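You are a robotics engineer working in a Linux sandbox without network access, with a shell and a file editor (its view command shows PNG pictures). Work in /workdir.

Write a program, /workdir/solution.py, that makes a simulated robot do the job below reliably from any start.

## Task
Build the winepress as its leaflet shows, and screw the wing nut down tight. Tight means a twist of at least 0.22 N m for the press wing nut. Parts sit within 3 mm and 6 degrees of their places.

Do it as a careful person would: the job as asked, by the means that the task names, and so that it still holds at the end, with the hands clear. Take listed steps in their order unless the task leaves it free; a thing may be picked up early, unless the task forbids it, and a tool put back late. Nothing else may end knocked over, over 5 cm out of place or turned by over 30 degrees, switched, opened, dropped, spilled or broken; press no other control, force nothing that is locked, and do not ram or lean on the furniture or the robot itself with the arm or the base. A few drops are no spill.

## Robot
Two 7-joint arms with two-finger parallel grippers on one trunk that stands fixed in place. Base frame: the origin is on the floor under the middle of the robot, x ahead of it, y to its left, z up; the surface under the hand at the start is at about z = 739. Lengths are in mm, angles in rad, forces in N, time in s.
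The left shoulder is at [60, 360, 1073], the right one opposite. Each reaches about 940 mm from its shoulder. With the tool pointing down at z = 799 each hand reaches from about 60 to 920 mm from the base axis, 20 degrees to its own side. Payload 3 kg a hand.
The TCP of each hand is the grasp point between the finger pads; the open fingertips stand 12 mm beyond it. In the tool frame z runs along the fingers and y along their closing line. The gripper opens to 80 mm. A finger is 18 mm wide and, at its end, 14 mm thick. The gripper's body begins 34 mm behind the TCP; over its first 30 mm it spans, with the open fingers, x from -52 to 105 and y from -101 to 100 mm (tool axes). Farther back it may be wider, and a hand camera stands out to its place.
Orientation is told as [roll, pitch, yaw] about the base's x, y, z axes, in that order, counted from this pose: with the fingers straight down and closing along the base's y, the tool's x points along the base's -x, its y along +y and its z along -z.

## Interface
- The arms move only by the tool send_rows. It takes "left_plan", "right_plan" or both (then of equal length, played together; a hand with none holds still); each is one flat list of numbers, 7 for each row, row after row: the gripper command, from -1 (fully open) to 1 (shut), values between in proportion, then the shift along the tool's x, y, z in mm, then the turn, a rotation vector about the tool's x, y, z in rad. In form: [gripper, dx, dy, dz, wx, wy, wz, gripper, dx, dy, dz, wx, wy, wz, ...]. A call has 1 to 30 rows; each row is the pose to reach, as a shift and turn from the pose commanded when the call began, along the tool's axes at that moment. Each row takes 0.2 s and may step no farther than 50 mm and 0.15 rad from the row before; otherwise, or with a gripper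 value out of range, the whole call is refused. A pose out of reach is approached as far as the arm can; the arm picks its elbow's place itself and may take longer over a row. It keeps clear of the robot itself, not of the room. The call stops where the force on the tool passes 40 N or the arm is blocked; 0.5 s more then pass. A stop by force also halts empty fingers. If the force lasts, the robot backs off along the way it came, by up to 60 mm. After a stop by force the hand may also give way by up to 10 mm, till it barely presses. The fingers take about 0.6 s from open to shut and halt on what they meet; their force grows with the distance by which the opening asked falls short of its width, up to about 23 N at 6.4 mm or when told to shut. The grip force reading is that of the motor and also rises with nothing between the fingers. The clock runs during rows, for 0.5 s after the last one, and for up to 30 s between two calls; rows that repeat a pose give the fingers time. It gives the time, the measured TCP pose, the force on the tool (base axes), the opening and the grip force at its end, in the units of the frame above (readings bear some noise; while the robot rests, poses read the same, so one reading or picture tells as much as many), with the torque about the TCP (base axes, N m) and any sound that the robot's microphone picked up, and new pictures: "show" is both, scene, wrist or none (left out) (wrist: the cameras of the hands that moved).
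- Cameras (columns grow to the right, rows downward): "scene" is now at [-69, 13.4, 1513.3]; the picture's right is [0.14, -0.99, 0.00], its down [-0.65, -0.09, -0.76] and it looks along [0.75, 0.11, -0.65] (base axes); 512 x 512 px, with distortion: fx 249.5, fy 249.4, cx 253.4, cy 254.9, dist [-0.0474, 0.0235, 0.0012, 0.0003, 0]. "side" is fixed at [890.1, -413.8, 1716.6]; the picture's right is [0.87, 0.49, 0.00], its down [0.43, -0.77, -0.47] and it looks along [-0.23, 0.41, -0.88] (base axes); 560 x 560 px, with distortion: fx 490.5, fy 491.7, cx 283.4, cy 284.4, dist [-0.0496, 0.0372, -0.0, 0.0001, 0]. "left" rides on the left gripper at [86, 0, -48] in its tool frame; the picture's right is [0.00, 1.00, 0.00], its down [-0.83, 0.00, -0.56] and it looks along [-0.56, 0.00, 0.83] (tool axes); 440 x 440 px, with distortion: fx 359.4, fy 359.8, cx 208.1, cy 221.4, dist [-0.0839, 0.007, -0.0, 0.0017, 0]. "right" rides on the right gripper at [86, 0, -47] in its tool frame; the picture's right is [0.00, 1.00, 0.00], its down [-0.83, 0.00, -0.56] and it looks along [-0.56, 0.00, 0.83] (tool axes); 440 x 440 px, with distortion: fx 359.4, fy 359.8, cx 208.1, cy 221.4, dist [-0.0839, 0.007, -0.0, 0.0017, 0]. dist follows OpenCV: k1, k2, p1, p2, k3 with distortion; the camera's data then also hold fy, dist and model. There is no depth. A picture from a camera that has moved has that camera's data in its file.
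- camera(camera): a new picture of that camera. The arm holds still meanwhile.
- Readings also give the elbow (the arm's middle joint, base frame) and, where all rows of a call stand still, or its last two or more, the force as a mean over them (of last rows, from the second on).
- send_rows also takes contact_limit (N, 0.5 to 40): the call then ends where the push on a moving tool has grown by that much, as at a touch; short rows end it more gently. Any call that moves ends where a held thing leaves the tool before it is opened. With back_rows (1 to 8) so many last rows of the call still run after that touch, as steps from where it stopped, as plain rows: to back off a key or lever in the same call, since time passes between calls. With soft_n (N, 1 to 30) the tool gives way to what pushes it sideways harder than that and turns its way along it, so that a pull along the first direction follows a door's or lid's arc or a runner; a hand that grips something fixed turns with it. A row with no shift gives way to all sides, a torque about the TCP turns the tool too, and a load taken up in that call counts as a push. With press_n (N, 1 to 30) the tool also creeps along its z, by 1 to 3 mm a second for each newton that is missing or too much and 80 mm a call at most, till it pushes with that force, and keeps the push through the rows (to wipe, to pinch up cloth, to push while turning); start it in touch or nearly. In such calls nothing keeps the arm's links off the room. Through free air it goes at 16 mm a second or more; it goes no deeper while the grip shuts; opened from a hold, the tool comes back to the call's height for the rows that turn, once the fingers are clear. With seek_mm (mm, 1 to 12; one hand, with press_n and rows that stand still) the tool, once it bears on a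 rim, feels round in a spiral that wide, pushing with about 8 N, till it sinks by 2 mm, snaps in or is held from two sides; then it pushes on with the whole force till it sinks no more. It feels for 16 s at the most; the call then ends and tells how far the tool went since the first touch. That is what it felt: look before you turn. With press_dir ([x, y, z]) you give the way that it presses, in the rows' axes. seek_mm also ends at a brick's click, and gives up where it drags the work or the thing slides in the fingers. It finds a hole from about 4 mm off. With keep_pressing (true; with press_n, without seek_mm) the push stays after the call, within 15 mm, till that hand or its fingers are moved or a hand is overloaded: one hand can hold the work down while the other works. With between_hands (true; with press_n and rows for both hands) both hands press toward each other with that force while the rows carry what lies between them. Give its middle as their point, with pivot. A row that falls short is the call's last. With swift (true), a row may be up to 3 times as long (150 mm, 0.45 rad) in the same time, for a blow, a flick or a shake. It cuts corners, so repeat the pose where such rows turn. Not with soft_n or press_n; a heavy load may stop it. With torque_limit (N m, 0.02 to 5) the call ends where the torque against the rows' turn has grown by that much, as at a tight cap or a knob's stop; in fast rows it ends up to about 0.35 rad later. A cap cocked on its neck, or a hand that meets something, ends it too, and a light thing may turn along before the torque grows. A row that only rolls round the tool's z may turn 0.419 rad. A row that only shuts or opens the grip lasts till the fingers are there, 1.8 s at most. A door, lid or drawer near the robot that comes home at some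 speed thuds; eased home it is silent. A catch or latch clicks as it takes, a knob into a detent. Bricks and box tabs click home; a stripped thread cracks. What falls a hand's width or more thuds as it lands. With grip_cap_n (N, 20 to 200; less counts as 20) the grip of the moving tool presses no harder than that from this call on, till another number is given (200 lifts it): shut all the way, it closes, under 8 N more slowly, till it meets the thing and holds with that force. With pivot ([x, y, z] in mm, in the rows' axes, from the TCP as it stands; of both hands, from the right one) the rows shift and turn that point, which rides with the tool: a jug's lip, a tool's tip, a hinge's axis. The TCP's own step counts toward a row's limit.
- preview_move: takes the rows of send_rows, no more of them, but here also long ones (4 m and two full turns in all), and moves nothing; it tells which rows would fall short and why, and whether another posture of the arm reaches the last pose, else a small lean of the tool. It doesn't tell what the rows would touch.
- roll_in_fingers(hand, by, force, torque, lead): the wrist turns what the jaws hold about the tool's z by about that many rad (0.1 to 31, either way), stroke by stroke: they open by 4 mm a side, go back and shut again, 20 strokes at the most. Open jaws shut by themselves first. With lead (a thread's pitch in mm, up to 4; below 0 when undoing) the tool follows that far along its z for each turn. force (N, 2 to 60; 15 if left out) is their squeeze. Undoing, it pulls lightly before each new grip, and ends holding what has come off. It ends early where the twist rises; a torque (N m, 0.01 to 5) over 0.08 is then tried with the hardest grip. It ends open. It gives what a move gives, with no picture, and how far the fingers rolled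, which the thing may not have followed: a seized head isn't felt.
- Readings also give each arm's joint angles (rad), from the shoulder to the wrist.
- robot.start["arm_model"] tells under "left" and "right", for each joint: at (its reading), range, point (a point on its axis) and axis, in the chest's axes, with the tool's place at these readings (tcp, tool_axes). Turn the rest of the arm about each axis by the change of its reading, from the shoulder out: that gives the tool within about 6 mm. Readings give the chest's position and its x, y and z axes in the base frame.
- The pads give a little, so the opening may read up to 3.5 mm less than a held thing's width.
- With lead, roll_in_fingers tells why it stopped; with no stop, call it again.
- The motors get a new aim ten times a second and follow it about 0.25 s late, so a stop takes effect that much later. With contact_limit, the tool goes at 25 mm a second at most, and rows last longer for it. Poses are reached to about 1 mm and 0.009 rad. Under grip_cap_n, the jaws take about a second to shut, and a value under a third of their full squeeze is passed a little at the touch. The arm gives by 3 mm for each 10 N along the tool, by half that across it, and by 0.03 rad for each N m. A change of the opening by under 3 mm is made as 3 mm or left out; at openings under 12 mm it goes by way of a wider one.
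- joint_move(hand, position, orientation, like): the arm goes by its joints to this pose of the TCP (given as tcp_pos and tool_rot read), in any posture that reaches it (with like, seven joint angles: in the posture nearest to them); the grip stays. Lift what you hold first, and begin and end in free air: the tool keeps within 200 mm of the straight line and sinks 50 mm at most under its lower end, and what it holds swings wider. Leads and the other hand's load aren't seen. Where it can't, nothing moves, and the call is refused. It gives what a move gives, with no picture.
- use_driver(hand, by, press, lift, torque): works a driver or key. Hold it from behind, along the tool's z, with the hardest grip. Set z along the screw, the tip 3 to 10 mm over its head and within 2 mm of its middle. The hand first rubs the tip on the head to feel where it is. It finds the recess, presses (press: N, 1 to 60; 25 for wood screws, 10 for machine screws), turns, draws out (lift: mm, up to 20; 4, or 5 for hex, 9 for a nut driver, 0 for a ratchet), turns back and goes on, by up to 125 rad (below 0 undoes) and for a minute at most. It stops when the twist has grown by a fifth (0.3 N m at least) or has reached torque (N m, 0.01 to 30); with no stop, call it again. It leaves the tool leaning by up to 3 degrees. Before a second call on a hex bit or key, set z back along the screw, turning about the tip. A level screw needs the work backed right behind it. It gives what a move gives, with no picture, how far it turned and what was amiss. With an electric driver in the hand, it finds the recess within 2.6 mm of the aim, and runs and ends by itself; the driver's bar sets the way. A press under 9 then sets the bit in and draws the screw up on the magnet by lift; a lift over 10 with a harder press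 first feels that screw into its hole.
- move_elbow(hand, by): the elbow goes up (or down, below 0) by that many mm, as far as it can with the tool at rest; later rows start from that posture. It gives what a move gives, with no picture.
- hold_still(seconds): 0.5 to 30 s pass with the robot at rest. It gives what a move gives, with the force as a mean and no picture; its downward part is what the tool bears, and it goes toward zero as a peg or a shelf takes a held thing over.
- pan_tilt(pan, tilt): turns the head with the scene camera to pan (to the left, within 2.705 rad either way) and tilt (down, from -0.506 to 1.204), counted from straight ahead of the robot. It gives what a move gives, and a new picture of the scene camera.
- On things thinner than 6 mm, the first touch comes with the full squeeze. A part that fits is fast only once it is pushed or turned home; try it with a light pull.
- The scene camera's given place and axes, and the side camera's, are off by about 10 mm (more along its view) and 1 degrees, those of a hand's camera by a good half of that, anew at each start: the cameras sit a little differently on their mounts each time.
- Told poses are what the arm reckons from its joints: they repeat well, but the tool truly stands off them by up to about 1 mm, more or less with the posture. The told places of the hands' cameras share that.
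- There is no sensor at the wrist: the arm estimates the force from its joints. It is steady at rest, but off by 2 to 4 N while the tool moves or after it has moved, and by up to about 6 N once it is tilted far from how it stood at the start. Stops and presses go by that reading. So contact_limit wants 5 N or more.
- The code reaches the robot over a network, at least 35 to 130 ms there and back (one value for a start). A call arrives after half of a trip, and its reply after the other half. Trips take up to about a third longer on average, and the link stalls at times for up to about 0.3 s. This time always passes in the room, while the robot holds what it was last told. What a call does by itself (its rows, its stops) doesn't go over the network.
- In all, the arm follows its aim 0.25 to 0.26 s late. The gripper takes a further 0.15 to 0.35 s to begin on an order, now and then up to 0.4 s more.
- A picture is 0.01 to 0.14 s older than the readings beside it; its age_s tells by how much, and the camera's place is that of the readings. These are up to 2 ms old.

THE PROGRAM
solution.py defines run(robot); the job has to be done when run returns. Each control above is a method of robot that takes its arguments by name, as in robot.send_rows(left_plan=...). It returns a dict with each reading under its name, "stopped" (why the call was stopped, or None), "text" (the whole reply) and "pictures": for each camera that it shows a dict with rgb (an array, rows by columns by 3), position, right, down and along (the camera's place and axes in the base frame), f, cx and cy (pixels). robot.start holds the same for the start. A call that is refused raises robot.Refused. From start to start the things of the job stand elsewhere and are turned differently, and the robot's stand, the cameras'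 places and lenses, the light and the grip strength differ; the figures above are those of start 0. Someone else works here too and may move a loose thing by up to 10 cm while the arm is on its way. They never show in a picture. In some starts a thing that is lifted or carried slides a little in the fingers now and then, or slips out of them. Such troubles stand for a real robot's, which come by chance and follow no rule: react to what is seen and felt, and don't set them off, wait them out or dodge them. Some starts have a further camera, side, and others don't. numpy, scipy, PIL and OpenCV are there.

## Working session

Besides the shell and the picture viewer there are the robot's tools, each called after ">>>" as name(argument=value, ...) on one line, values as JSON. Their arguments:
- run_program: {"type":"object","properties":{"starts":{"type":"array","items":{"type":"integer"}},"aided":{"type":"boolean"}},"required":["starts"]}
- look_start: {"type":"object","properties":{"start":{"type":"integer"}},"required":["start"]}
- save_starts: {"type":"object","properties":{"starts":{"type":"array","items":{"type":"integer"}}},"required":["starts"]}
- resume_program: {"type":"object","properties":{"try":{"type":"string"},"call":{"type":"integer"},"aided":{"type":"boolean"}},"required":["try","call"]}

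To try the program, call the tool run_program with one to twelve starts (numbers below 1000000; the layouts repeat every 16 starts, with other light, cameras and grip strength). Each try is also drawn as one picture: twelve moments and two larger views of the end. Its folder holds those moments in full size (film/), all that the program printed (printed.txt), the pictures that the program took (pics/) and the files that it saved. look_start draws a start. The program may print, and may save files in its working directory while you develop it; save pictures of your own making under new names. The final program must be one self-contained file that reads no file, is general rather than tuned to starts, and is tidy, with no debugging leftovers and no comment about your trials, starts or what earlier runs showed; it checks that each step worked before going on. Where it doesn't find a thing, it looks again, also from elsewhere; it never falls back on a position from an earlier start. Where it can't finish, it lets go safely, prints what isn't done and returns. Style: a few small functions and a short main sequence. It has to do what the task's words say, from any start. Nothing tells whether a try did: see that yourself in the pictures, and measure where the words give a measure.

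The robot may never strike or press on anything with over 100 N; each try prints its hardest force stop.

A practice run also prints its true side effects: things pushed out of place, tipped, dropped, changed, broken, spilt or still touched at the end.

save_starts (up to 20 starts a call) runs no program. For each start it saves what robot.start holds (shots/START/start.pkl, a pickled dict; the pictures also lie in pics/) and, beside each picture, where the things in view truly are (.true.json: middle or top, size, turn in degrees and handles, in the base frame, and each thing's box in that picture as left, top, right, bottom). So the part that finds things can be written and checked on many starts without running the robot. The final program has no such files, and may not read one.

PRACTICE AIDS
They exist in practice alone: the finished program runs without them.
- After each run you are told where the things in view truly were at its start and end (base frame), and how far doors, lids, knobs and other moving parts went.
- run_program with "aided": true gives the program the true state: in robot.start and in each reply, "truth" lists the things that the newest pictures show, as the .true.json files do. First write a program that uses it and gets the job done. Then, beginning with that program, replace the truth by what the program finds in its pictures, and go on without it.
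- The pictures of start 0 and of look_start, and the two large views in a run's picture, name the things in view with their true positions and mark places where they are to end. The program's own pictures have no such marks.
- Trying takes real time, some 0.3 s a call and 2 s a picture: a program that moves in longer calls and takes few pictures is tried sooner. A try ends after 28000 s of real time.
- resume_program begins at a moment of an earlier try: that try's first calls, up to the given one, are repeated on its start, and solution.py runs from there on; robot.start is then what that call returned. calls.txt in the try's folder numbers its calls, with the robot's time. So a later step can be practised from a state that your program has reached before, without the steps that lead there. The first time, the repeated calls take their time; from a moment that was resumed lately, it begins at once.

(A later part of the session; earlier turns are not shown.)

View /workdir/v/side0.png

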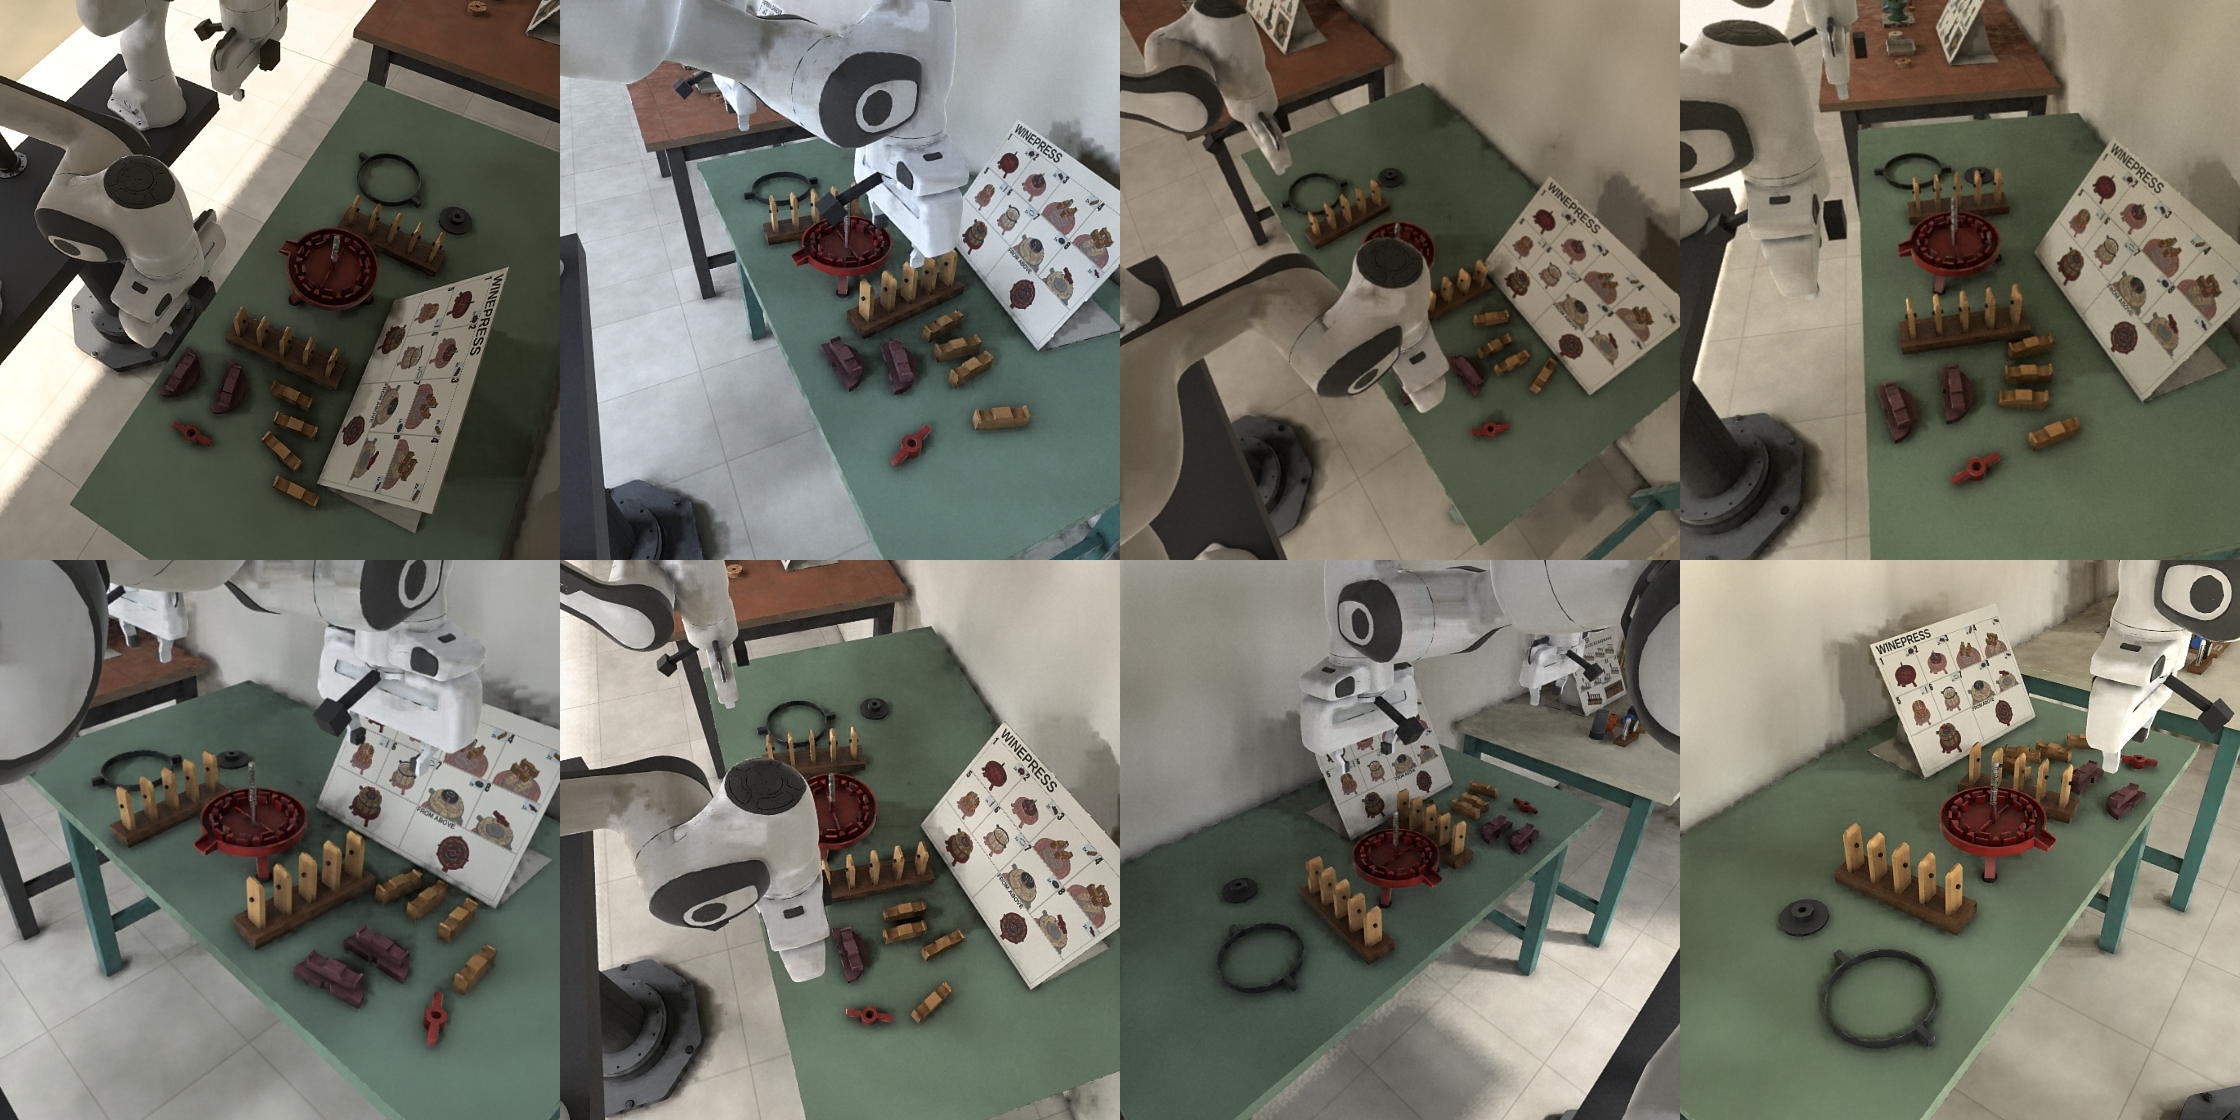

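View /workdir/v/side1.png

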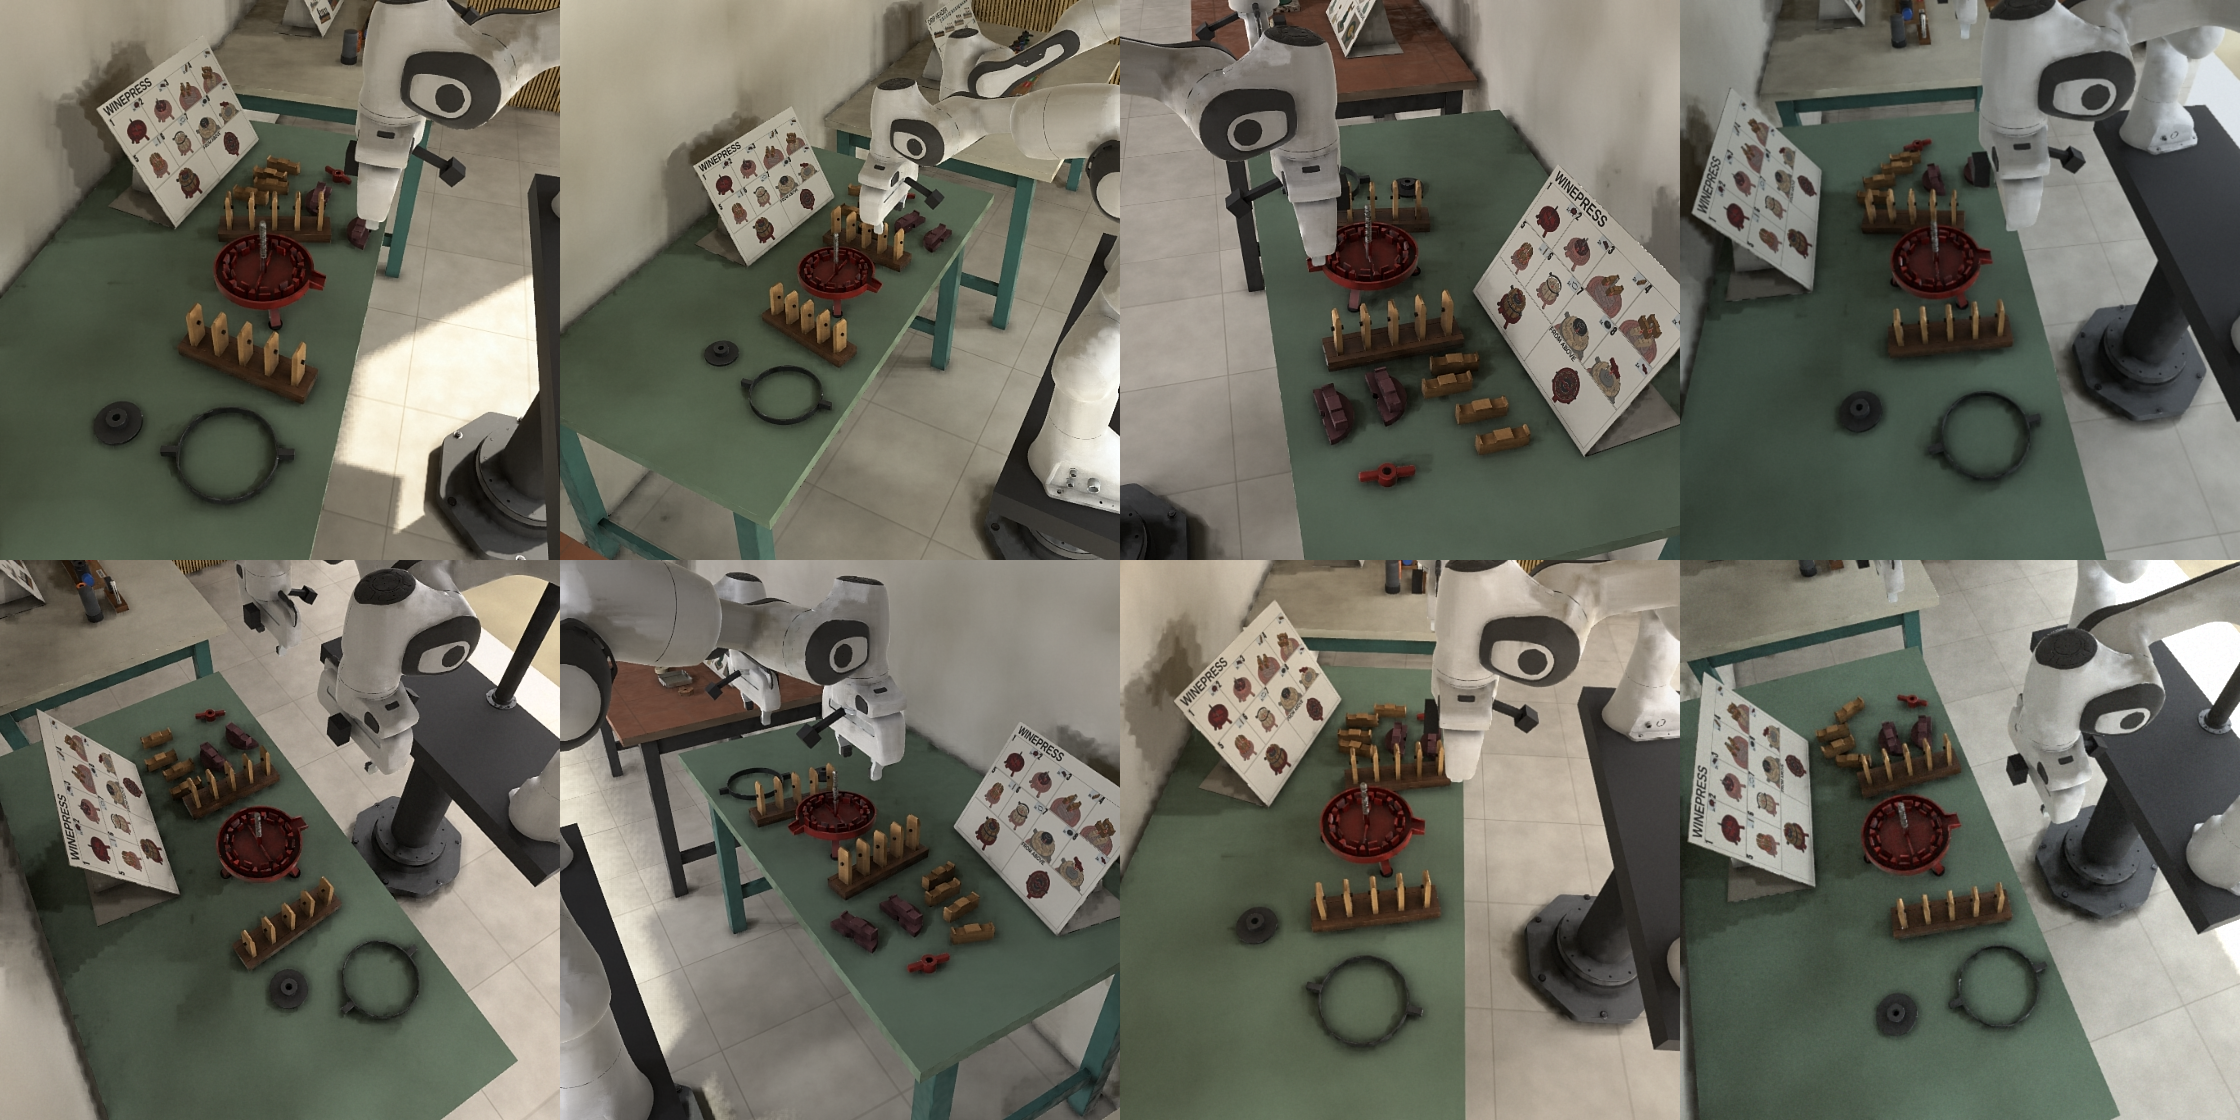

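View /workdir/v/leaf.png

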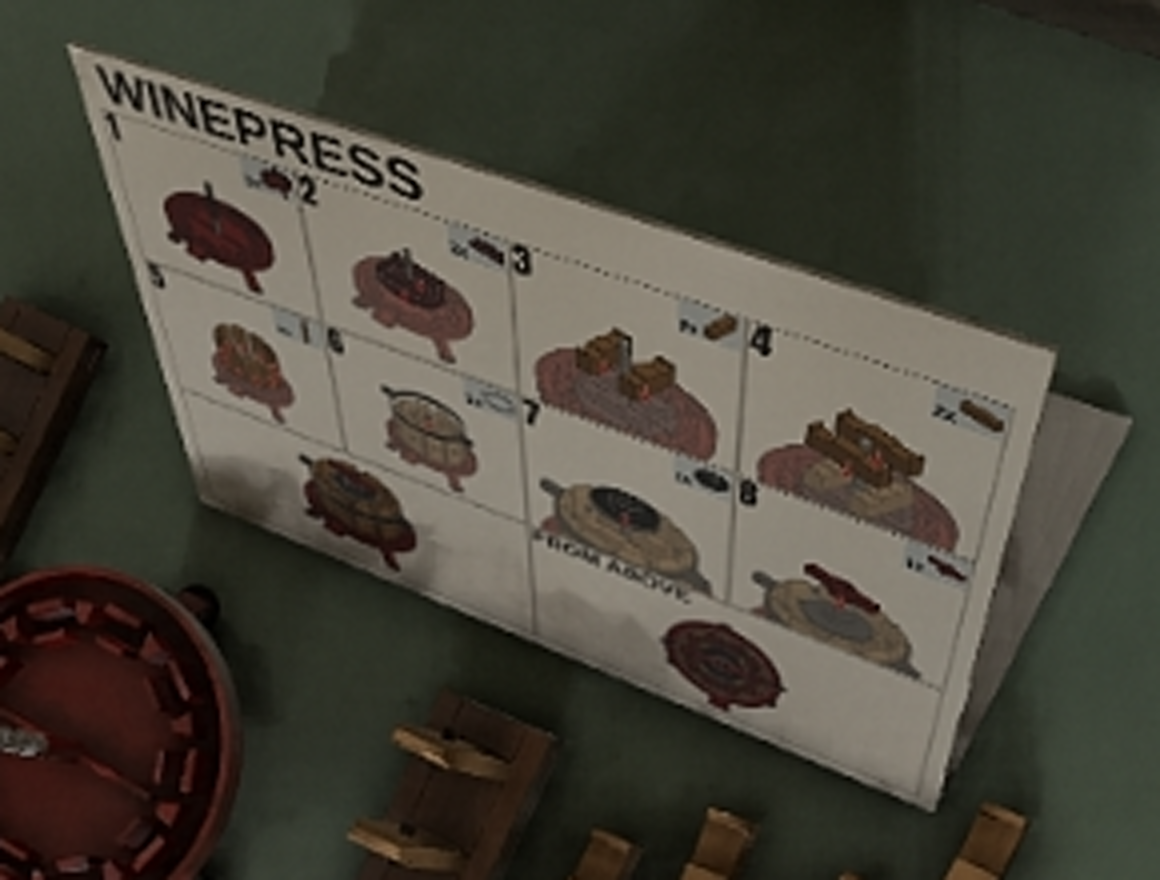

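```bash
cd /workdir; cat > geo.py <<'EOF'
import numpy as np, cv2, pickle, json
def K(p): return np.array([[p['f'],0,p['cx']],[0,p.get('fy',p['f']),p['cy']],[0,0,1.]])
def Rc(p): return np.array([p['right'],p['down'],p['along']],float)
def ray(p,uv):
    n=cv2.undistortPoints(np.array(uv,float).reshape(-1,1,2),K(p),np.array(p['dist'],float)).reshape(-1,2)
    return np.c_[n,np.ones(len(n))]@Rc(p)
def onz(p,uv,z):
    d=ray(p,uv); o=np.array(p['position'],float)
    return o+d*((z-o[2])/d[:,2])[:,None]
def proj(p,X):
    X=(np.array(X,float).reshape(-1,3)-p['position'])@Rc(p).T
    x,y=X[:,0]/X[:,2],X[:,1]/X[:,2]; r=x*x+y*y
    k1,k2,p1,p2,k3=p['dist']; s=1+k1*r+k2*r*r+k3*r**3
    return np.c_[p['f']*(x*s+2*p1*x*y+p2*(r+2*x*x))+p['cx'],p.get('fy',p['f'])*(y*s+p1*(r+2*y*y)+2*p2*x*y)+p['cy']]
def tri(obs):
    A=np.zeros((3,3));b=np.zeros(3)
    for p,uv in obs:
        d=ray(p,uv)[0];d/=np.linalg.norm(d);M=np.eye(3)-np.outer(d,d);A+=M;b+=M@np.array(p['position'])
    return np.linalg.solve(A,b)
def loadpic(path):
    p=json.load(open(path.replace('.png','.json'))); p['rgb']=cv2.imread(path)[:,:,::-1].copy()
    for k in ('position','right','down','along','dist'): p[k]=np.array(p[k],float)
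    return p
EOF
python3 -c "
from geo import *
P=pickle.load(open('shots/0/start.pkl','rb'))['pictures']
print(onz(P['side'],[[318,483],[394,300],[192,434],[455,219],[296,491]],741))
print(onz(P['side'],[[333,268]],800))
print(tri([(P['side'],[335,238]),(P['left'],[100,370])]))
im=cv2.imread('shots/0/pics/000_scene.png')[160:340,150:390]
cv2.imwrite('v/a.png',cv2.resize(im,None,fx=5,fy=5,interpolation=cv2.INTER_CUBIC))
print(tri([(P['side'],[509,267]),(P['scene'],[260,184])]))
"; cat shots/0/pics/000_left.true.json; echo; cat shots/0/pics/000_right.true.json
```

```text
[[ 897.84740877 -295.65170964  741.        ]
 [ 870.10506334  123.65241917  741.        ]
 [ 642.57744072 -336.51923107  741.        ]
 [ 913.74164501  399.47099344  741.        ]
 [ 868.70574259 -327.91917334  741.        ]]
[[725.87023893  97.44599102 800.        ]]
[723.93710244  99.98509099 919.67955841]
[1022.2038786   133.6559254  1004.73850509]
{"time_s": 0.0, "things": [{"name": "press stave", "centre": [698.0, 258.0, 798.0], "size": [22.0, 34.0, 98.0], "yaw": 0.0, "tilt": 0, "foot_top_z": [749.0, 847.0], "box": [222, 252, 253, 303]}, {"name": "press stave", "centre": [748.0, 258.0, 798.0], "size": [22.0, 34.0, 98.0], "yaw": 0.0, "tilt": 0, "foot_top_z": [749.0, 847.0], "box": [221, 279, 250, 330]}, {"name": "press stave", "centre": [798.0, 257.0, 798.0], "size": [22.0, 34.0, 98.0], "yaw": 0.0, "tilt": 0, "foot_top_z": [749.0, 847.0], "box": [220, 303, 248, 354]}, {"name": "press stave", "centre": [848.0, 257.0, 798.0], "size": [22.0, 34.0, 98.0], "yaw": 0.0, "tilt": 0, "foot_top_z": [749.0, 847.0], "box": [220, 324, 245, 375]}, {"name": "press stave", "centre": [898.0, 256.0, 798.0], "size": [22.0, 34.0, 98.0], "yaw": 0.0, "tilt": 0, "foot_top_z": [749.0, 847.0], "box": [219, 344, 243, 394]}, {"name":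 "press stave", "centre": [615.0, -104.0, 798.0], "size": [22.0, 34.0, 98.0], "yaw": 4.0, "tilt": 0, "foot_top_z": [749.0, 847.0], "box": [-32, 202, -28, 213]}, {"name": "press stave", "centre": [665.0, -100.0, 798.0], "size": [22.0, 34.0, 98.0], "yaw": 4.0, "tilt": 0, "foot_top_z": [749.0, 847.0], "box": [-32, 234, -12, 263]}, {"name": "press stave", "centre": [715.0, -97.0, 798.0], "size": [22.0, 34.0, 98.0], "yaw": 4.0, "tilt": 0, "foot_top_z": [749.0, 847.0], "box": [-32, 261, 2, 311]}, {"name": "press stave", "centre": [765.0, -94.0, 798.0], "size": [22.0, 34.0, 98.0], "yaw": 4.0, "tilt": 0, "foot_top_z": [749.0, 847.0], "box": [-31, 286, 15, 338]}, {"name": "press stave", "centre": [815.0, -91.0, 798.0], "size": [22.0, 34.0, 98.0], "yaw": 4.0, "tilt": 0, "foot_top_z": [749.0, 847.0], "box": [-20, 308, 27, 361]}, {"name": "press hoop", "centre": [721.0, 433.0, 747.0], "size": [212.0, 160.0, 16.0], "yaw": -22.0, "tilt": 0, "foot_top_z": [739.0, 755.0], "box": [296, 198, 409, 311]}, {"name": "half moon board", "centre": [560.0, -244.0, 756.0], "size": [113.0, 54.0, 34.0], "yaw": -89.0, "tilt": 0, "foot_top_z": [739.0, 773.0]}, {"name": "half moon board", "centre": [661.0, -220.0, 756.0], "size": [113.0, 54.0, 34.0], "yaw": -77.0, "tilt": 0, "foot_top_z": [739.0, 773.0]}, {"name": "notched press block", "centre": [771.0, -175.0, 754.0], "size": [84.0, 20.0, 30.0], "yaw": 3.0, "tilt": 0, "foot_top_z": [739.0, 769.0]}, {"name": "notched press block", "centre": [806.0, -223.0, 754.0], "size": [84.0, 20.0, 30.0], "yaw": 8.0, "tilt": 0, "foot_top_z": [739.0, 769.0]}, {"name": "notched press block", "centre": [807.0, -278.0, 754.0], "size": [84.0, 20.0, 30.0], "yaw": -12.0, "tilt": 0, "foot_top_z": [739.0, 769.0]}]}
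{"time_s": 0.0, "things": [{"name": "press stave", "centre": [698.0, 258.0, 798.0], "size": [22.0, 34.0, 98.0], "yaw": 0.0, "tilt": 0, "foot_top_z": [749.0, 847.0]}, {"name": "press stave", "centre": [748.0, 258.0, 798.0], "size": [22.0, 34.0, 98.0], "yaw": 0.0, "tilt": 0, "foot_top_z": [749.0, 847.0]}, {"name": "press stave", "centre": [798.0, 257.0, 798.0], "size": [22.0, 34.0, 98.0], "yaw": 0.0, "tilt": 0, "foot_top_z": [749.0, 847.0]}, {"name": "press stave", "centre": [848.0, 257.0, 798.0], "size": [22.0, 34.0, 98.0], "yaw": 0.0, "tilt": 0, "foot_top_z": [749.0, 847.0]}, {"name": "press stave", "centre": [898.0, 256.0, 798.0], "size": [22.0, 34.0, 98.0], "yaw": 0.0, "tilt": 0, "foot_top_z": [749.0, 847.0]}, {"name": "press stave", "centre": [615.0, -104.0, 798.0], "size": [22.0, 34.0, 98.0], "yaw": 4.0, "tilt": 0, "foot_top_z": [749.0, 847.0], "box": [293, 114, 365, 167]}, {"name": "press stave", "centre": [665.0, -100.0, 798.0], "size": [22.0, 34.0, 98.0], "yaw": 4.0, "tilt": 0, "foot_top_z": [749.0, 847.0], "box": [290, 166, 354, 225]}, {"name": "press stave", "centre": [715.0, -97.0, 798.0], "size": [22.0, 34.0, 98.0], "yaw": 4.0, "tilt": 0, "foot_top_z": [749.0, 847.0], "box": [288, 211, 345, 274]}, {"name": "press stave", "centre": [765.0, -94.0, 798.0], "size": [22.0, 34.0, 98.0], "yaw": 4.0, "tilt": 0, "foot_top_z": [749.0, 847.0], "box": [285, 250, 338, 314]}, {"name": "press stave", "centre": [815.0, -91.0, 798.0], "size": [22.0, 34.0, 98.0], "yaw": 4.0, "tilt": 0, "foot_top_z": [749.0, 847.0], "box": [283, 283, 331, 347]}, {"name": "press hoop", "centre": [721.0, 433.0, 747.0], "size": [212.0, 160.0, 16.0], "yaw": -22.0, "tilt": 0, "foot_top_z": [739.0, 755.0]}, {"name": "half moon board", "centre": [560.0, -244.0, 756.0], "size": [113.0, 54.0, 34.0], "yaw":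 -89.0, "tilt": 0, "foot_top_z": [739.0, 773.0], "box": [80, 18, 220, 90]}, {"name": "half moon board", "centre": [661.0, -220.0, 756.0], "size": [113.0, 54.0, 34.0], "yaw": -77.0, "tilt": 0, "foot_top_z": [739.0, 773.0], "box": [123, 123, 238, 191]}, {"name": "notched press block", "centre": [771.0, -175.0, 754.0], "size": [84.0, 20.0, 30.0], "yaw": 3.0, "tilt": 0, "foot_top_z": [739.0, 769.0], "box": [218, 216, 239, 290]}, {"name": "notched press block", "centre": [806.0, -223.0, 754.0], "size": [84.0, 20.0, 30.0], "yaw": 8.0, "tilt": 0, "foot_top_z": [739.0, 769.0], "box": [173, 241, 203, 311]}, {"name": "notched press block", "centre": [807.0, -278.0, 754.0], "size": [84.0, 20.0, 30.0], "yaw": -12.0, "tilt": 0, "foot_top_z": [739.0, 769.0], "box": [129, 242, 158, 312]}]}
```

View /workdir/v/a.png

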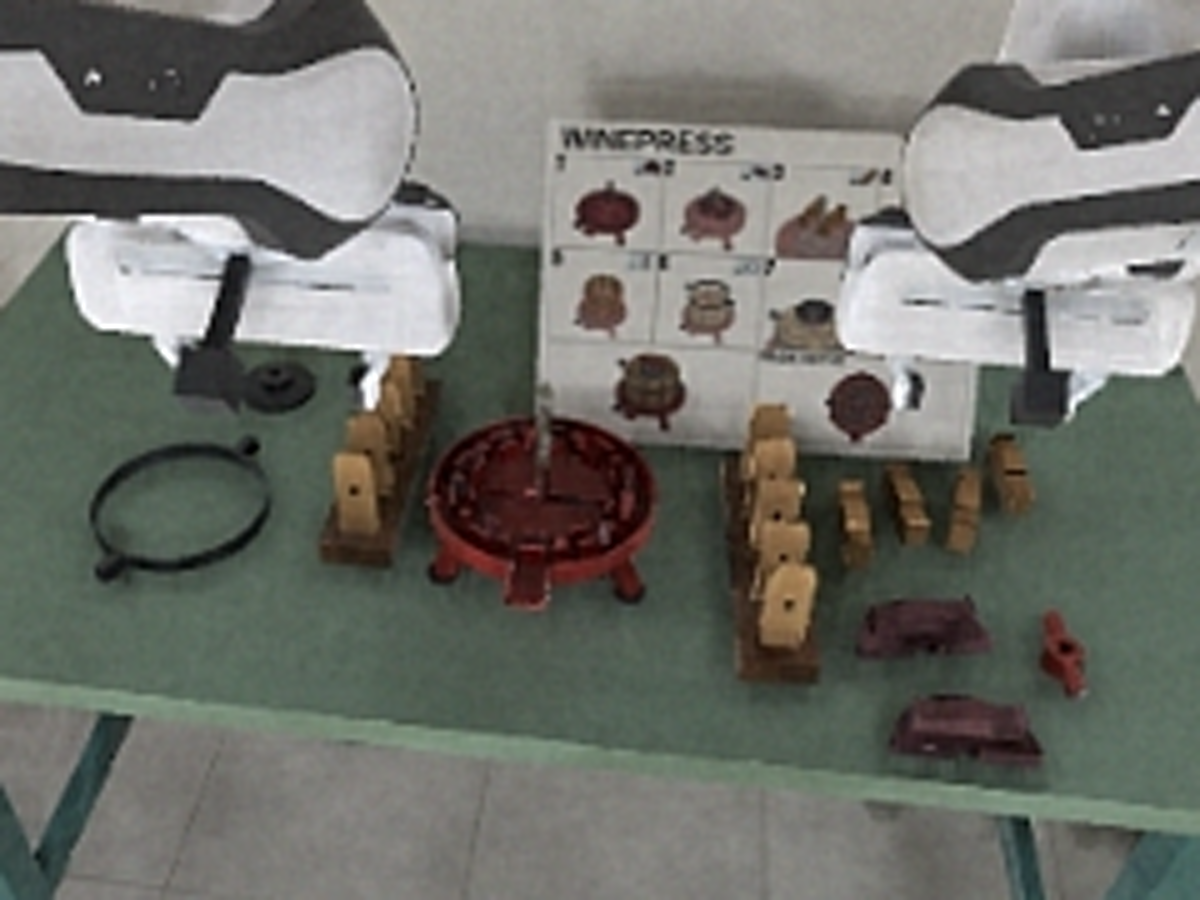

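```bash
cd /workdir; cat > base_dev.py <<'EOF'
import numpy as np, cv2, pickle
from scipy.spatial.transform import Rotation as Rot
R0=np.diag([-1.,1,-1])
def rot(rpy): return Rot.from_euler('xyz',rpy).as_matrix()@R0
class Bot:
    def __init__(s,robot):
        s.r=robot; s.last=dict(robot.start); s.grip={'left':-1.,'right':-1.}; s.log=[]
    def take(s,rep):
        s.last.update(rep); return rep
    def pose(s,h): return np.array(s.last[h+'_tcp_pos'],float),rot(s.last[h+'_tool_rot'])
    def rows(s,h,pts,step=45,turn=0.14):
        p0,Q0=s.pose(h); p,Q=p0,Q0; out=[]
        for q,R in pts:
            q=np.array(q,float); R=Q if R is None else R
            w=Rot.from_matrix(Q.T@R).as_rotvec()
            n=max(1,int(np.ceil(max(np.linalg.norm(q-p)/step,np.linalg.norm(w)/turn))))
            for i in range(1,n+1):
                pp=p+(q-p)*i/n; RR=Q@Rot.from_rotvec(w*i/n).as_matrix()
                out.append([s.grip[h],*(Q0.T@(pp-p0)),*Rot.from_matrix(Q0.T@RR).as_rotvec()])
            p,Q=q,R
        return out
    def go(s,h,p,R=None,step=45,turn=0.14,**kw):
        for _ in range(4):
            rows=s.rows(h,[(p,R)],step,turn)
            rep=s.take(s.r.send_rows(**{h+'_plan':[float(v) for r in rows[:30] for v in r]},**kw))
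            if rep['stopped']: print('stopped',h,rep['stopped'])
            if len(rows)<=30 or rep['stopped']: break
        return rep
    def pic(s,c,tag=''):
        rep=s.take(s.r.camera(camera=c)); p=rep['pictures'][c]
        s.log.append((tag,c,p,{k:v for k,v in s.last.items() if k not in('pictures','arm_model')}))
        return p
    def look(s,h,target,dist,rpy,tag=''):
        R=rot(rpy); along=R@np.array([-0.5624,0,0.8269])
        p=np.array(target,float)-dist*along-R@np.array([86,0,-48.])
        s.go(h,p,R); print(tag,np.round(p),s.last[h+'_tcp_pos'],s.last[h+'_tool_rot'])
        return s.pic(h,tag)
    def save(s): pickle.dump(s.log,open('log.pkl','wb'))
EOF
cp base_dev.py solution.py; cat >> solution.py <<'EOF'
def run(robot):
    b=Bot(robot)
    b.go('left',[500,450,1100])
    BL=np.array([870,124,741.]);BR=np.array([898,-296,741.]);TL=np.array([1015,134,1005.])
    def at(u,v): return BL+(BR-BL)*u+(TL-BL)*v
    b.look('right',at(.5,.6),380,[0,-0.4,0.06],'all')
    for u in (.875,.625,.375,.125): b.look('right',at(u,.75),160,[0,-0.45,0.06],'top')
    for u in (.125,.375,.625,.875): b.look('right',at(u,.45),170,[0,-0.25,0.06],'mid')
    b.look('right',at(.75,.16),230,[0,0,0.06],'bot')
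    b.look('right',at(.25,.16),260,[0,0.05,0.06],'bot')
    b.look('right',[724,100,800],300,[0,0.,0.0],'base')
    b.look('right',[724,100,800],260,[0,0.4,0.0],'base')
    b.look('right',[724,100,800],260,[0,0.,0.9],'base')
    b.go('right',[650,-200,1000],rot([0,0,0]))
    b.look('right',[615,-104,810],170,[0,-0.3,0.0],'stave')
    b.look('right',[615,-104,810],190,[0,0,1.0],'stave')
    b.look('right',[661,-220,756],200,[0,0,0],'board')
    b.look('right',[560,-244,756],170,[0,0,0],'board')
    b.look('right',[642,-336,750],160,[0,0,0],'nut')
    b.look('right',[806,-250,754],190,[0,0,0.9],'block')
    b.look('left',[721,433,747],260,[0,0,0],'hoop')
    b.look('left',[900,400,747],180,[0,0,0],'plate')
    b.save()
EOF
```

```text
(no output)
```

>>> run_program(starts=[0], aided=true)

```text
start 0: the program ran to its end; ended at 37 s after 46 calls; force stops 0; side effects: none; picture: runs/002_start0/film.png
truly, at the start (base frame, mm): press stave middle [698.0, 258.0, 798.0], turned 0.0 degrees; press stave middle [748.0, 258.0, 798.0], turned 0.0 degrees; press stave middle [798.0, 257.0, 798.0], turned 0.0 degrees; press stave middle [848.0, 257.0, 798.0], turned 0.0 degrees; press stave middle [898.0, 256.0, 798.0], turned 0.0 degrees; press stave middle [615.0, -104.0, 798.0], turned 4.0 degrees; press stave middle [665.0, -100.0, 798.0], turned 4.0 degrees; press stave middle [715.0, -97.0, 798.0], turned 4.0 degrees; press stave middle [765.0, -94.0, 798.0], turned 4.0 degrees; press stave middle [815.0, -91.0, 798.0], turned 4.0 degrees; press hoop middle [721.0, 433.0, 747.0], turned -22.0 degrees; half moon board middle [560.0, -244.0, 756.0], turned -89.0 degrees; half moon board middle [661.0, -220.0, 756.0], turned -77.0 degrees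; notched press block middle [771.0, -175.0, 754.0], turned 3.0 degrees; notched press block middle [806.0, -223.0, 754.0], turned 8.0 degrees; notched press block middle [807.0, -278.0, 754.0], turned -12.0 degrees
truly, at the end (base frame, mm): press stave middle [698.0, 258.0, 798.0], turned 0.0 degrees; press stave middle [748.0, 258.0, 798.0], turned 0.0 degrees; press stave middle [798.0, 257.0, 798.0], turned 0.0 degrees; press stave middle [848.0, 257.0, 798.0], turned 0.0 degrees; press stave middle [898.0, 256.0, 798.0], turned 0.0 degrees; press stave middle [615.0, -104.0, 798.0], turned 4.0 degrees; press stave middle [665.0, -100.0, 798.0], turned 4.0 degrees; press stave middle [715.0, -97.0, 798.0], turned 4.0 degrees; press stave middle [765.0, -94.0, 798.0], turned 4.0 degrees; press stave middle [815.0, -91.0, 798.0], turned 4.0 degrees; press hoop middle [721.0, 433.0, 747.0], turned -22.0 degrees; half moon board middle [560.0, -244.0, 756.0], turned -89.0 degrees; half moon board middle [661.0, -220.0, 756.0], turned -77.0 degrees; notched press block middle [771.0, -175.0, 754.0], turned 3.0 degrees; notched press block middle [806.0, -223.0, 754.0], turned 8.0 degrees; notched press block middle [807.0, -278.0, 754.0], turned -12.0 degrees
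all [ 750.  -93. 1095.] [750.5, -92.6, 1095.4] [-0.002, -0.396, 0.063]
top [ 963. -238. 1013.] [928.2, -216.8, 1024.9] [0.003, -0.443, 0.054]
top [ 956. -133. 1013.] [928.3, -214.3, 1025.0] [0.003, -0.445, 0.054]
top [ 949.  -28. 1013.] [927.6, -211.0, 1023.8] [0.003, -0.443, 0.054]
top [ 942.   77. 1013.] [926.1, -201.6, 1022.8] [0.003, -0.445, 0.061]
mid [907.  74. 947.] [923.4, -191.4, 1020.5] [0.002, -0.438, 0.059]
mid [914. -31. 947.] [922.2, -186.8, 1018.3] [0.0, -0.438, 0.059]
mid [ 921. -136.  947.] [920.4, -185.3, 1014.5] [0.0, -0.427, 0.061]
mid [ 928. -241.  947.] [919.8, -192.7, 1005.9] [-0.002, -0.408, 0.061]
bot [ 871. -192.  925.] [912.4, -192.7, 996.8] [0.0, -0.365, 0.059]
bot [848.  17. 953.] [907.3, -182.6, 993.8] [0.005, -0.342, 0.059]
base [ 641.  100. 1000.] [640.8, 100.9, 1000.2] [-0.003, -0.005, -0.003]
base [734. 100. 977.] [675.8, 100.1, 990.8] [-0.002, 0.15, -0.002]
base [687.  53. 967.] [686.2, 52.3, 967.3] [-0.002, 0.0, 0.908]
stave [ 578. -104.  896.] [578.0, -103.8, 895.6] [0.0, -0.306, -0.002]
stave [ 604. -122.  919.] [603.9, -121.2, 919.2] [0.007, 0.002, 1.009]
board [ 635. -220.  873.] [634.7, -220.3, 873.1] [0.002, 0.002, -0.004]
board [ 550. -244.  849.] [549.7, -244.4, 849.4] [-0.002, -0.009, 0.0]
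nut [ 638. -336.  834.] [638.5, -336.5, 833.7] [0.0, 0.007, 0.004]
block [ 793. -266.  863.] [793.5, -265.8, 863.8] [-0.004, 0.002, 0.899]
hoop [661. 433. 914.] [660.6, 432.4, 913.8] [0.0, 0.004, 0.002]
plate [885. 400. 848.] [866.4, 402.3, 852.8] [0.0, -0.002, 0.002]
```

```bash
cd /workdir; ls runs/002_start0 runs/002_start0/pics; head -c 3000 runs/002_start0/calls.txt; python3 -c "
import pickle
L=pickle.load(open('runs/002_start0/log.pkl','rb'))
print(L[2][3]['text']); print(L[2][3].keys())
print(L[-1][3]['truth'])
"
```

```text
runs/002_start0:
calls.txt
film
film.png
log.pkl
pics
printed.txt
solution.py

runs/002_start0/pics:
000_left.json
000_left.png
000_right.json
000_right.png
000_scene.json
000_scene.png
000_side.json
000_side.png
003_right.json
003_right.png
006_right.json
006_right.png
008_right.json
008_right.png
010_right.json
010_right.png
012_right.json
012_right.png
014_right.json
014_right.png
016_right.json
016_right.png
019_right.json
019_right.png
021_right.json
021_right.png
023_right.json
023_right.png
025_right.json
025_right.png
028_right.json
028_right.png
030_right.json
030_right.png
032_right.json
032_right.png
036_right.json
036_right.png
038_right.json
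038_right.png
041_right.json
041_right.png
043_right.json
043_right.png
045_right.json
045_right.png
047_right.json
047_right.png
050_left.json
050_left.png
052_left.json
052_left.png
1 1.8 s send_rows
2 3.5 s send_rows
3 3.5 s camera
4 5.8 s send_rows
5 5.9 s camera
6 6.7 s send_rows
7 6.8 s camera
8 7.6 s send_rows
9 7.6 s camera
10 8.6 s send_rows
11 8.7 s camera
12 9.5 s send_rows
13 9.6 s camera
14 10.4 s send_rows
15 10.5 s camera
16 11.3 s send_rows
17 11.3 s camera
18 12.1 s send_rows
19 12.2 s camera
20 13.0 s send_rows
21 13.1 s camera
22 13.8 s send_rows
23 13.9 s camera
24 16.4 s send_rows
25 16.5 s camera
26 17.9 s send_rows
27 17.9 s camera
28 20.1 s send_rows
29 20.1 s camera
30 22.4 s send_rows
31 23.9 s send_rows
32 24.0 s camera
33 26.2 s send_rows
34 26.3 s camera
35 28.4 s send_rows
36 28.5 s camera
37 29.7 s send_rows
38 29.8 s camera
39 30.9 s send_rows
40 31.0 s camera
41 33.1 s send_rows
42 33.2 s camera
43 35.0 s send_rows
44 35.0 s camera
45 37.2 s send_rows
46 37.2 s camera
taken
dict_keys(['stopped', 'text', 't', 'left_tcp_pos', 'left_tool_rot', 'left_force', 'left_torque', 'left_finger_gap', 'left_grip_force', 'left_joint angles', 'left_elbow', 'right_tcp_pos', 'right_tool_rot', 'right_force', 'right_torque', 'right_finger_gap', 'right_grip_force', 'right_joint angles', 'right_elbow', 'chest position', 'chest axes', 'head pan, tilt', 'truth', "left joints allow a turn about the tool's z of", "right joints allow a turn about the tool's z of", 'taken', 'right hand out of reach, approached as far as the arm can'])
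[{'name': 'press stave', 'centre': [698.0, 258.0, 798.0], 'size': [22.0, 34.0, 98.0], 'yaw': 0.0, 'tilt': 0, 'foot_top_z': [749.0, 847.0]}, {'name': 'press stave', 'centre': [748.0, 258.0, 798.0], 'size': [22.0, 34.0, 98.0], 'yaw': 0.0, 'tilt': 0, 'foot_top_z': [749.0, 847.0]}, {'name': 'press stave', 'centre': [798.0, 257.0, 798.0], 'size': [22.0, 34.0, 98.0], 'yaw': 0.0, 'tilt': 0, 'foot_top_z': [749.0, 847.0]}, {'name': 'press stave', 'centre': [848.0, 257.0, 798.0], 'size': [22.0, 34.0, 98.0], 'yaw': 0.0, 'tilt': 0, 'foot_top_z': [749.0, 847.0]}, {'name': 'press stave', 'centre': [898.0, 256.0, 798.0], 'size': [22.0, 34.0, 98.0], 'yaw': 0.0, 'tilt': 0, 'foot_top_z': [749.0, 847.0]}, {'name': 'press stave', 'centre': [615.0, -104.0, 798.0], 'size': [22.0, 34.0, 98.0], 'yaw': 4.0, 'tilt': 0, 'foot_top_z': [749.0, 847.0]}, {'name': 'press stave', 'centre': [665.0, -100.0, 798.0], 'size': [22.0, 34.0, 98.0], 'yaw': 4.0, 'tilt': 0, 'foot_top_z': [749.0, 847.0]}, {'name': 'press stave', 'centre': [715.0, -97.0, 798.0], 'size': [22.0, 34.0, 98.0], 'yaw': 4.0, 'tilt': 0, 'foot_top_z': [749.0, 847.0]}, {'name': 'press stave', 'centre': [765.0, -94.0, 798.0], 'size': [22.0, 34.0, 98.0], 'yaw': 4.0, 'tilt': 0, 'foot_top_z': [749.0, 847.0]}, {'name': 'press stave', 'centre': [815.0, -91.0, 798.0], 'size': [22.0, 34.0, 98.0], 'yaw': 4.0, 'tilt': 0, 'foot_top_z': [749.0, 847.0]}, {'name': 'press hoop', 'centre': [721.0, 433.0, 747.0], 'size': [212.0, 160.0, 16.0], 'yaw': -22.0, 'tilt': 0, 'foot_top_z': [739.0, 755.0]}, {'name': 'half moon board', 'centre': [560.0, -244.0, 756.0], 'size': [113.0, 54.0, 34.0], 'yaw': -89.0, 'tilt': 0, 'foot_top_z': [739.0, 773.0]}, {'name': 'half moon board', 'centre': [661.0, -220.0, 756.0], 'size': [113.0, 54.0, 34.0], 'yaw': -77.0, 'tilt': 0, 'foot_top_z':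 [739.0, 773.0]}, {'name': 'notched press block', 'centre': [771.0, -175.0, 754.0], 'size': [84.0, 20.0, 30.0], 'yaw': 3.0, 'tilt': 0, 'foot_top_z': [739.0, 769.0]}, {'name': 'notched press block', 'centre': [806.0, -223.0, 754.0], 'size': [84.0, 20.0, 30.0], 'yaw': 8.0, 'tilt': 0, 'foot_top_z': [739.0, 769.0]}, {'name': 'notched press block', 'centre': [807.0, -278.0, 754.0], 'size': [84.0, 20.0, 30.0], 'yaw': -12.0, 'tilt': 0, 'foot_top_z': [739.0, 769.0]}]
```

View /workdir/runs/002_start0/film.png

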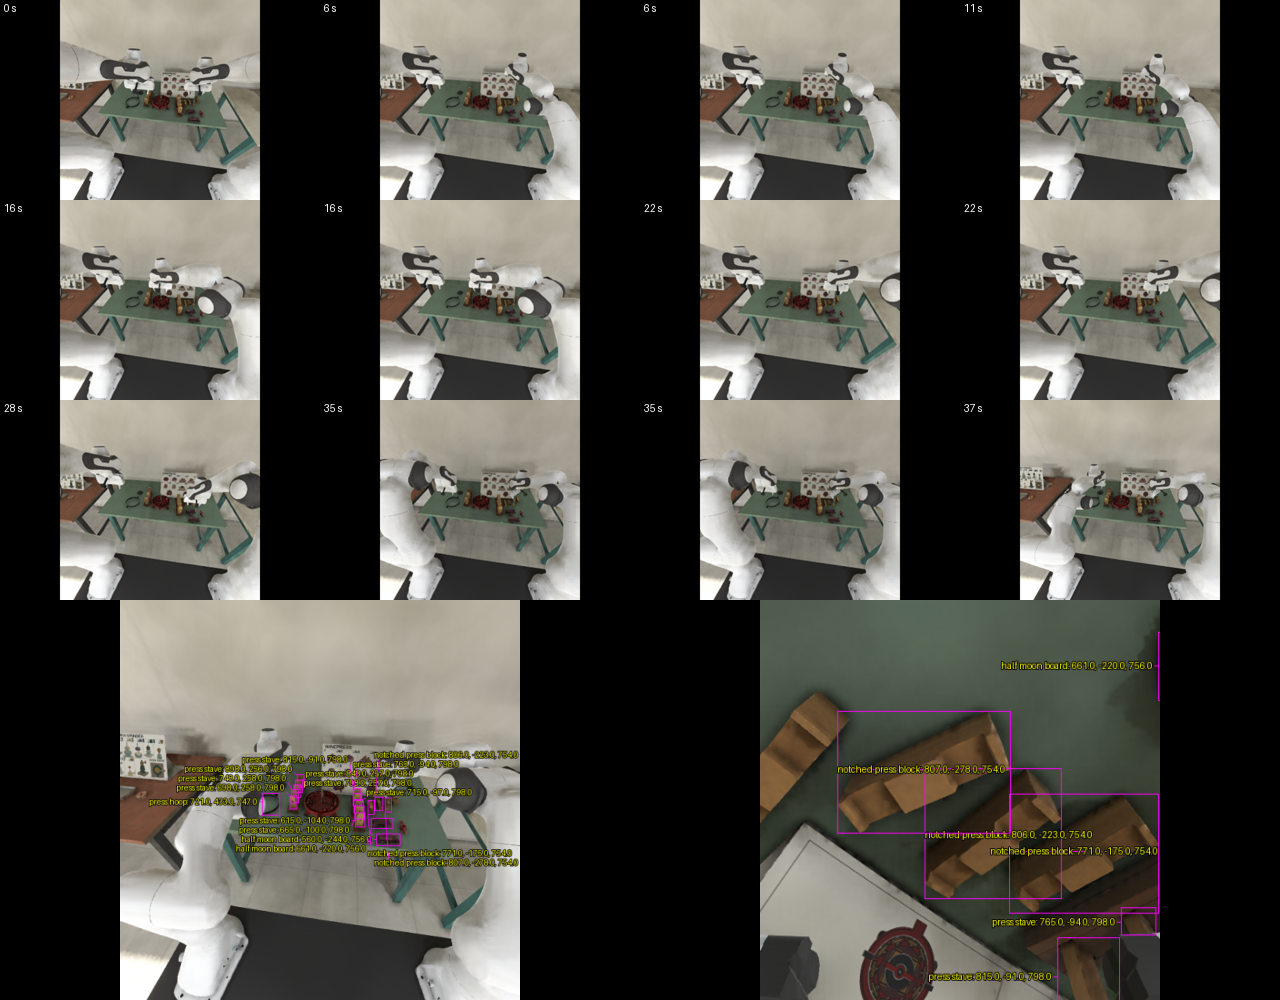

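```bash
cd /workdir; cat > mont.py <<'EOF'
import cv2,numpy as np,sys
def mont(ims,out,cols=3,scale=1.5,flip=False,gamma=0.8):
    o=[]
    for im in ims:
        if isinstance(im,str): im=cv2.imread(im)
        if flip: im=im[::-1,::-1]
        im=(255*(im/255.)**gamma).astype(np.uint8)
        o.append(cv2.resize(im,None,fx=scale,fy=scale,interpolation=cv2.INTER_CUBIC))
    H=max(i.shape[0] for i in o);W=max(i.shape[1] for i in o)
    o=[cv2.copyMakeBorder(i,0,H-i.shape[0],0,W-i.shape[1],0) for i in o]
    while len(o)%cols:o.append(np.zeros_like(o[0]))
    cv2.imwrite(out,np.vstack([np.hstack(o[i:i+cols]) for i in range(0,len(o),cols)]))
EOF
python3 -c "
from mont import *
d='runs/002_start0/pics/'
mont([d+f'{n:03d}_right.png' for n in (3,6,19,25)],'v/a.png',2,2,True)
mont([d+f'{n:03d}_right.png' for n in (28,30,32,36,38,41)],'v/b.png',3,1.5,True,0.7)
mont([d+f'{n:03d}_right.png' for n in (43,45,47)]+[d+f'{n:03d}_left.png' for n in (50,52)],'v/c.png',3,1.5,True,0.7)
"
```

```text
(no output)
```

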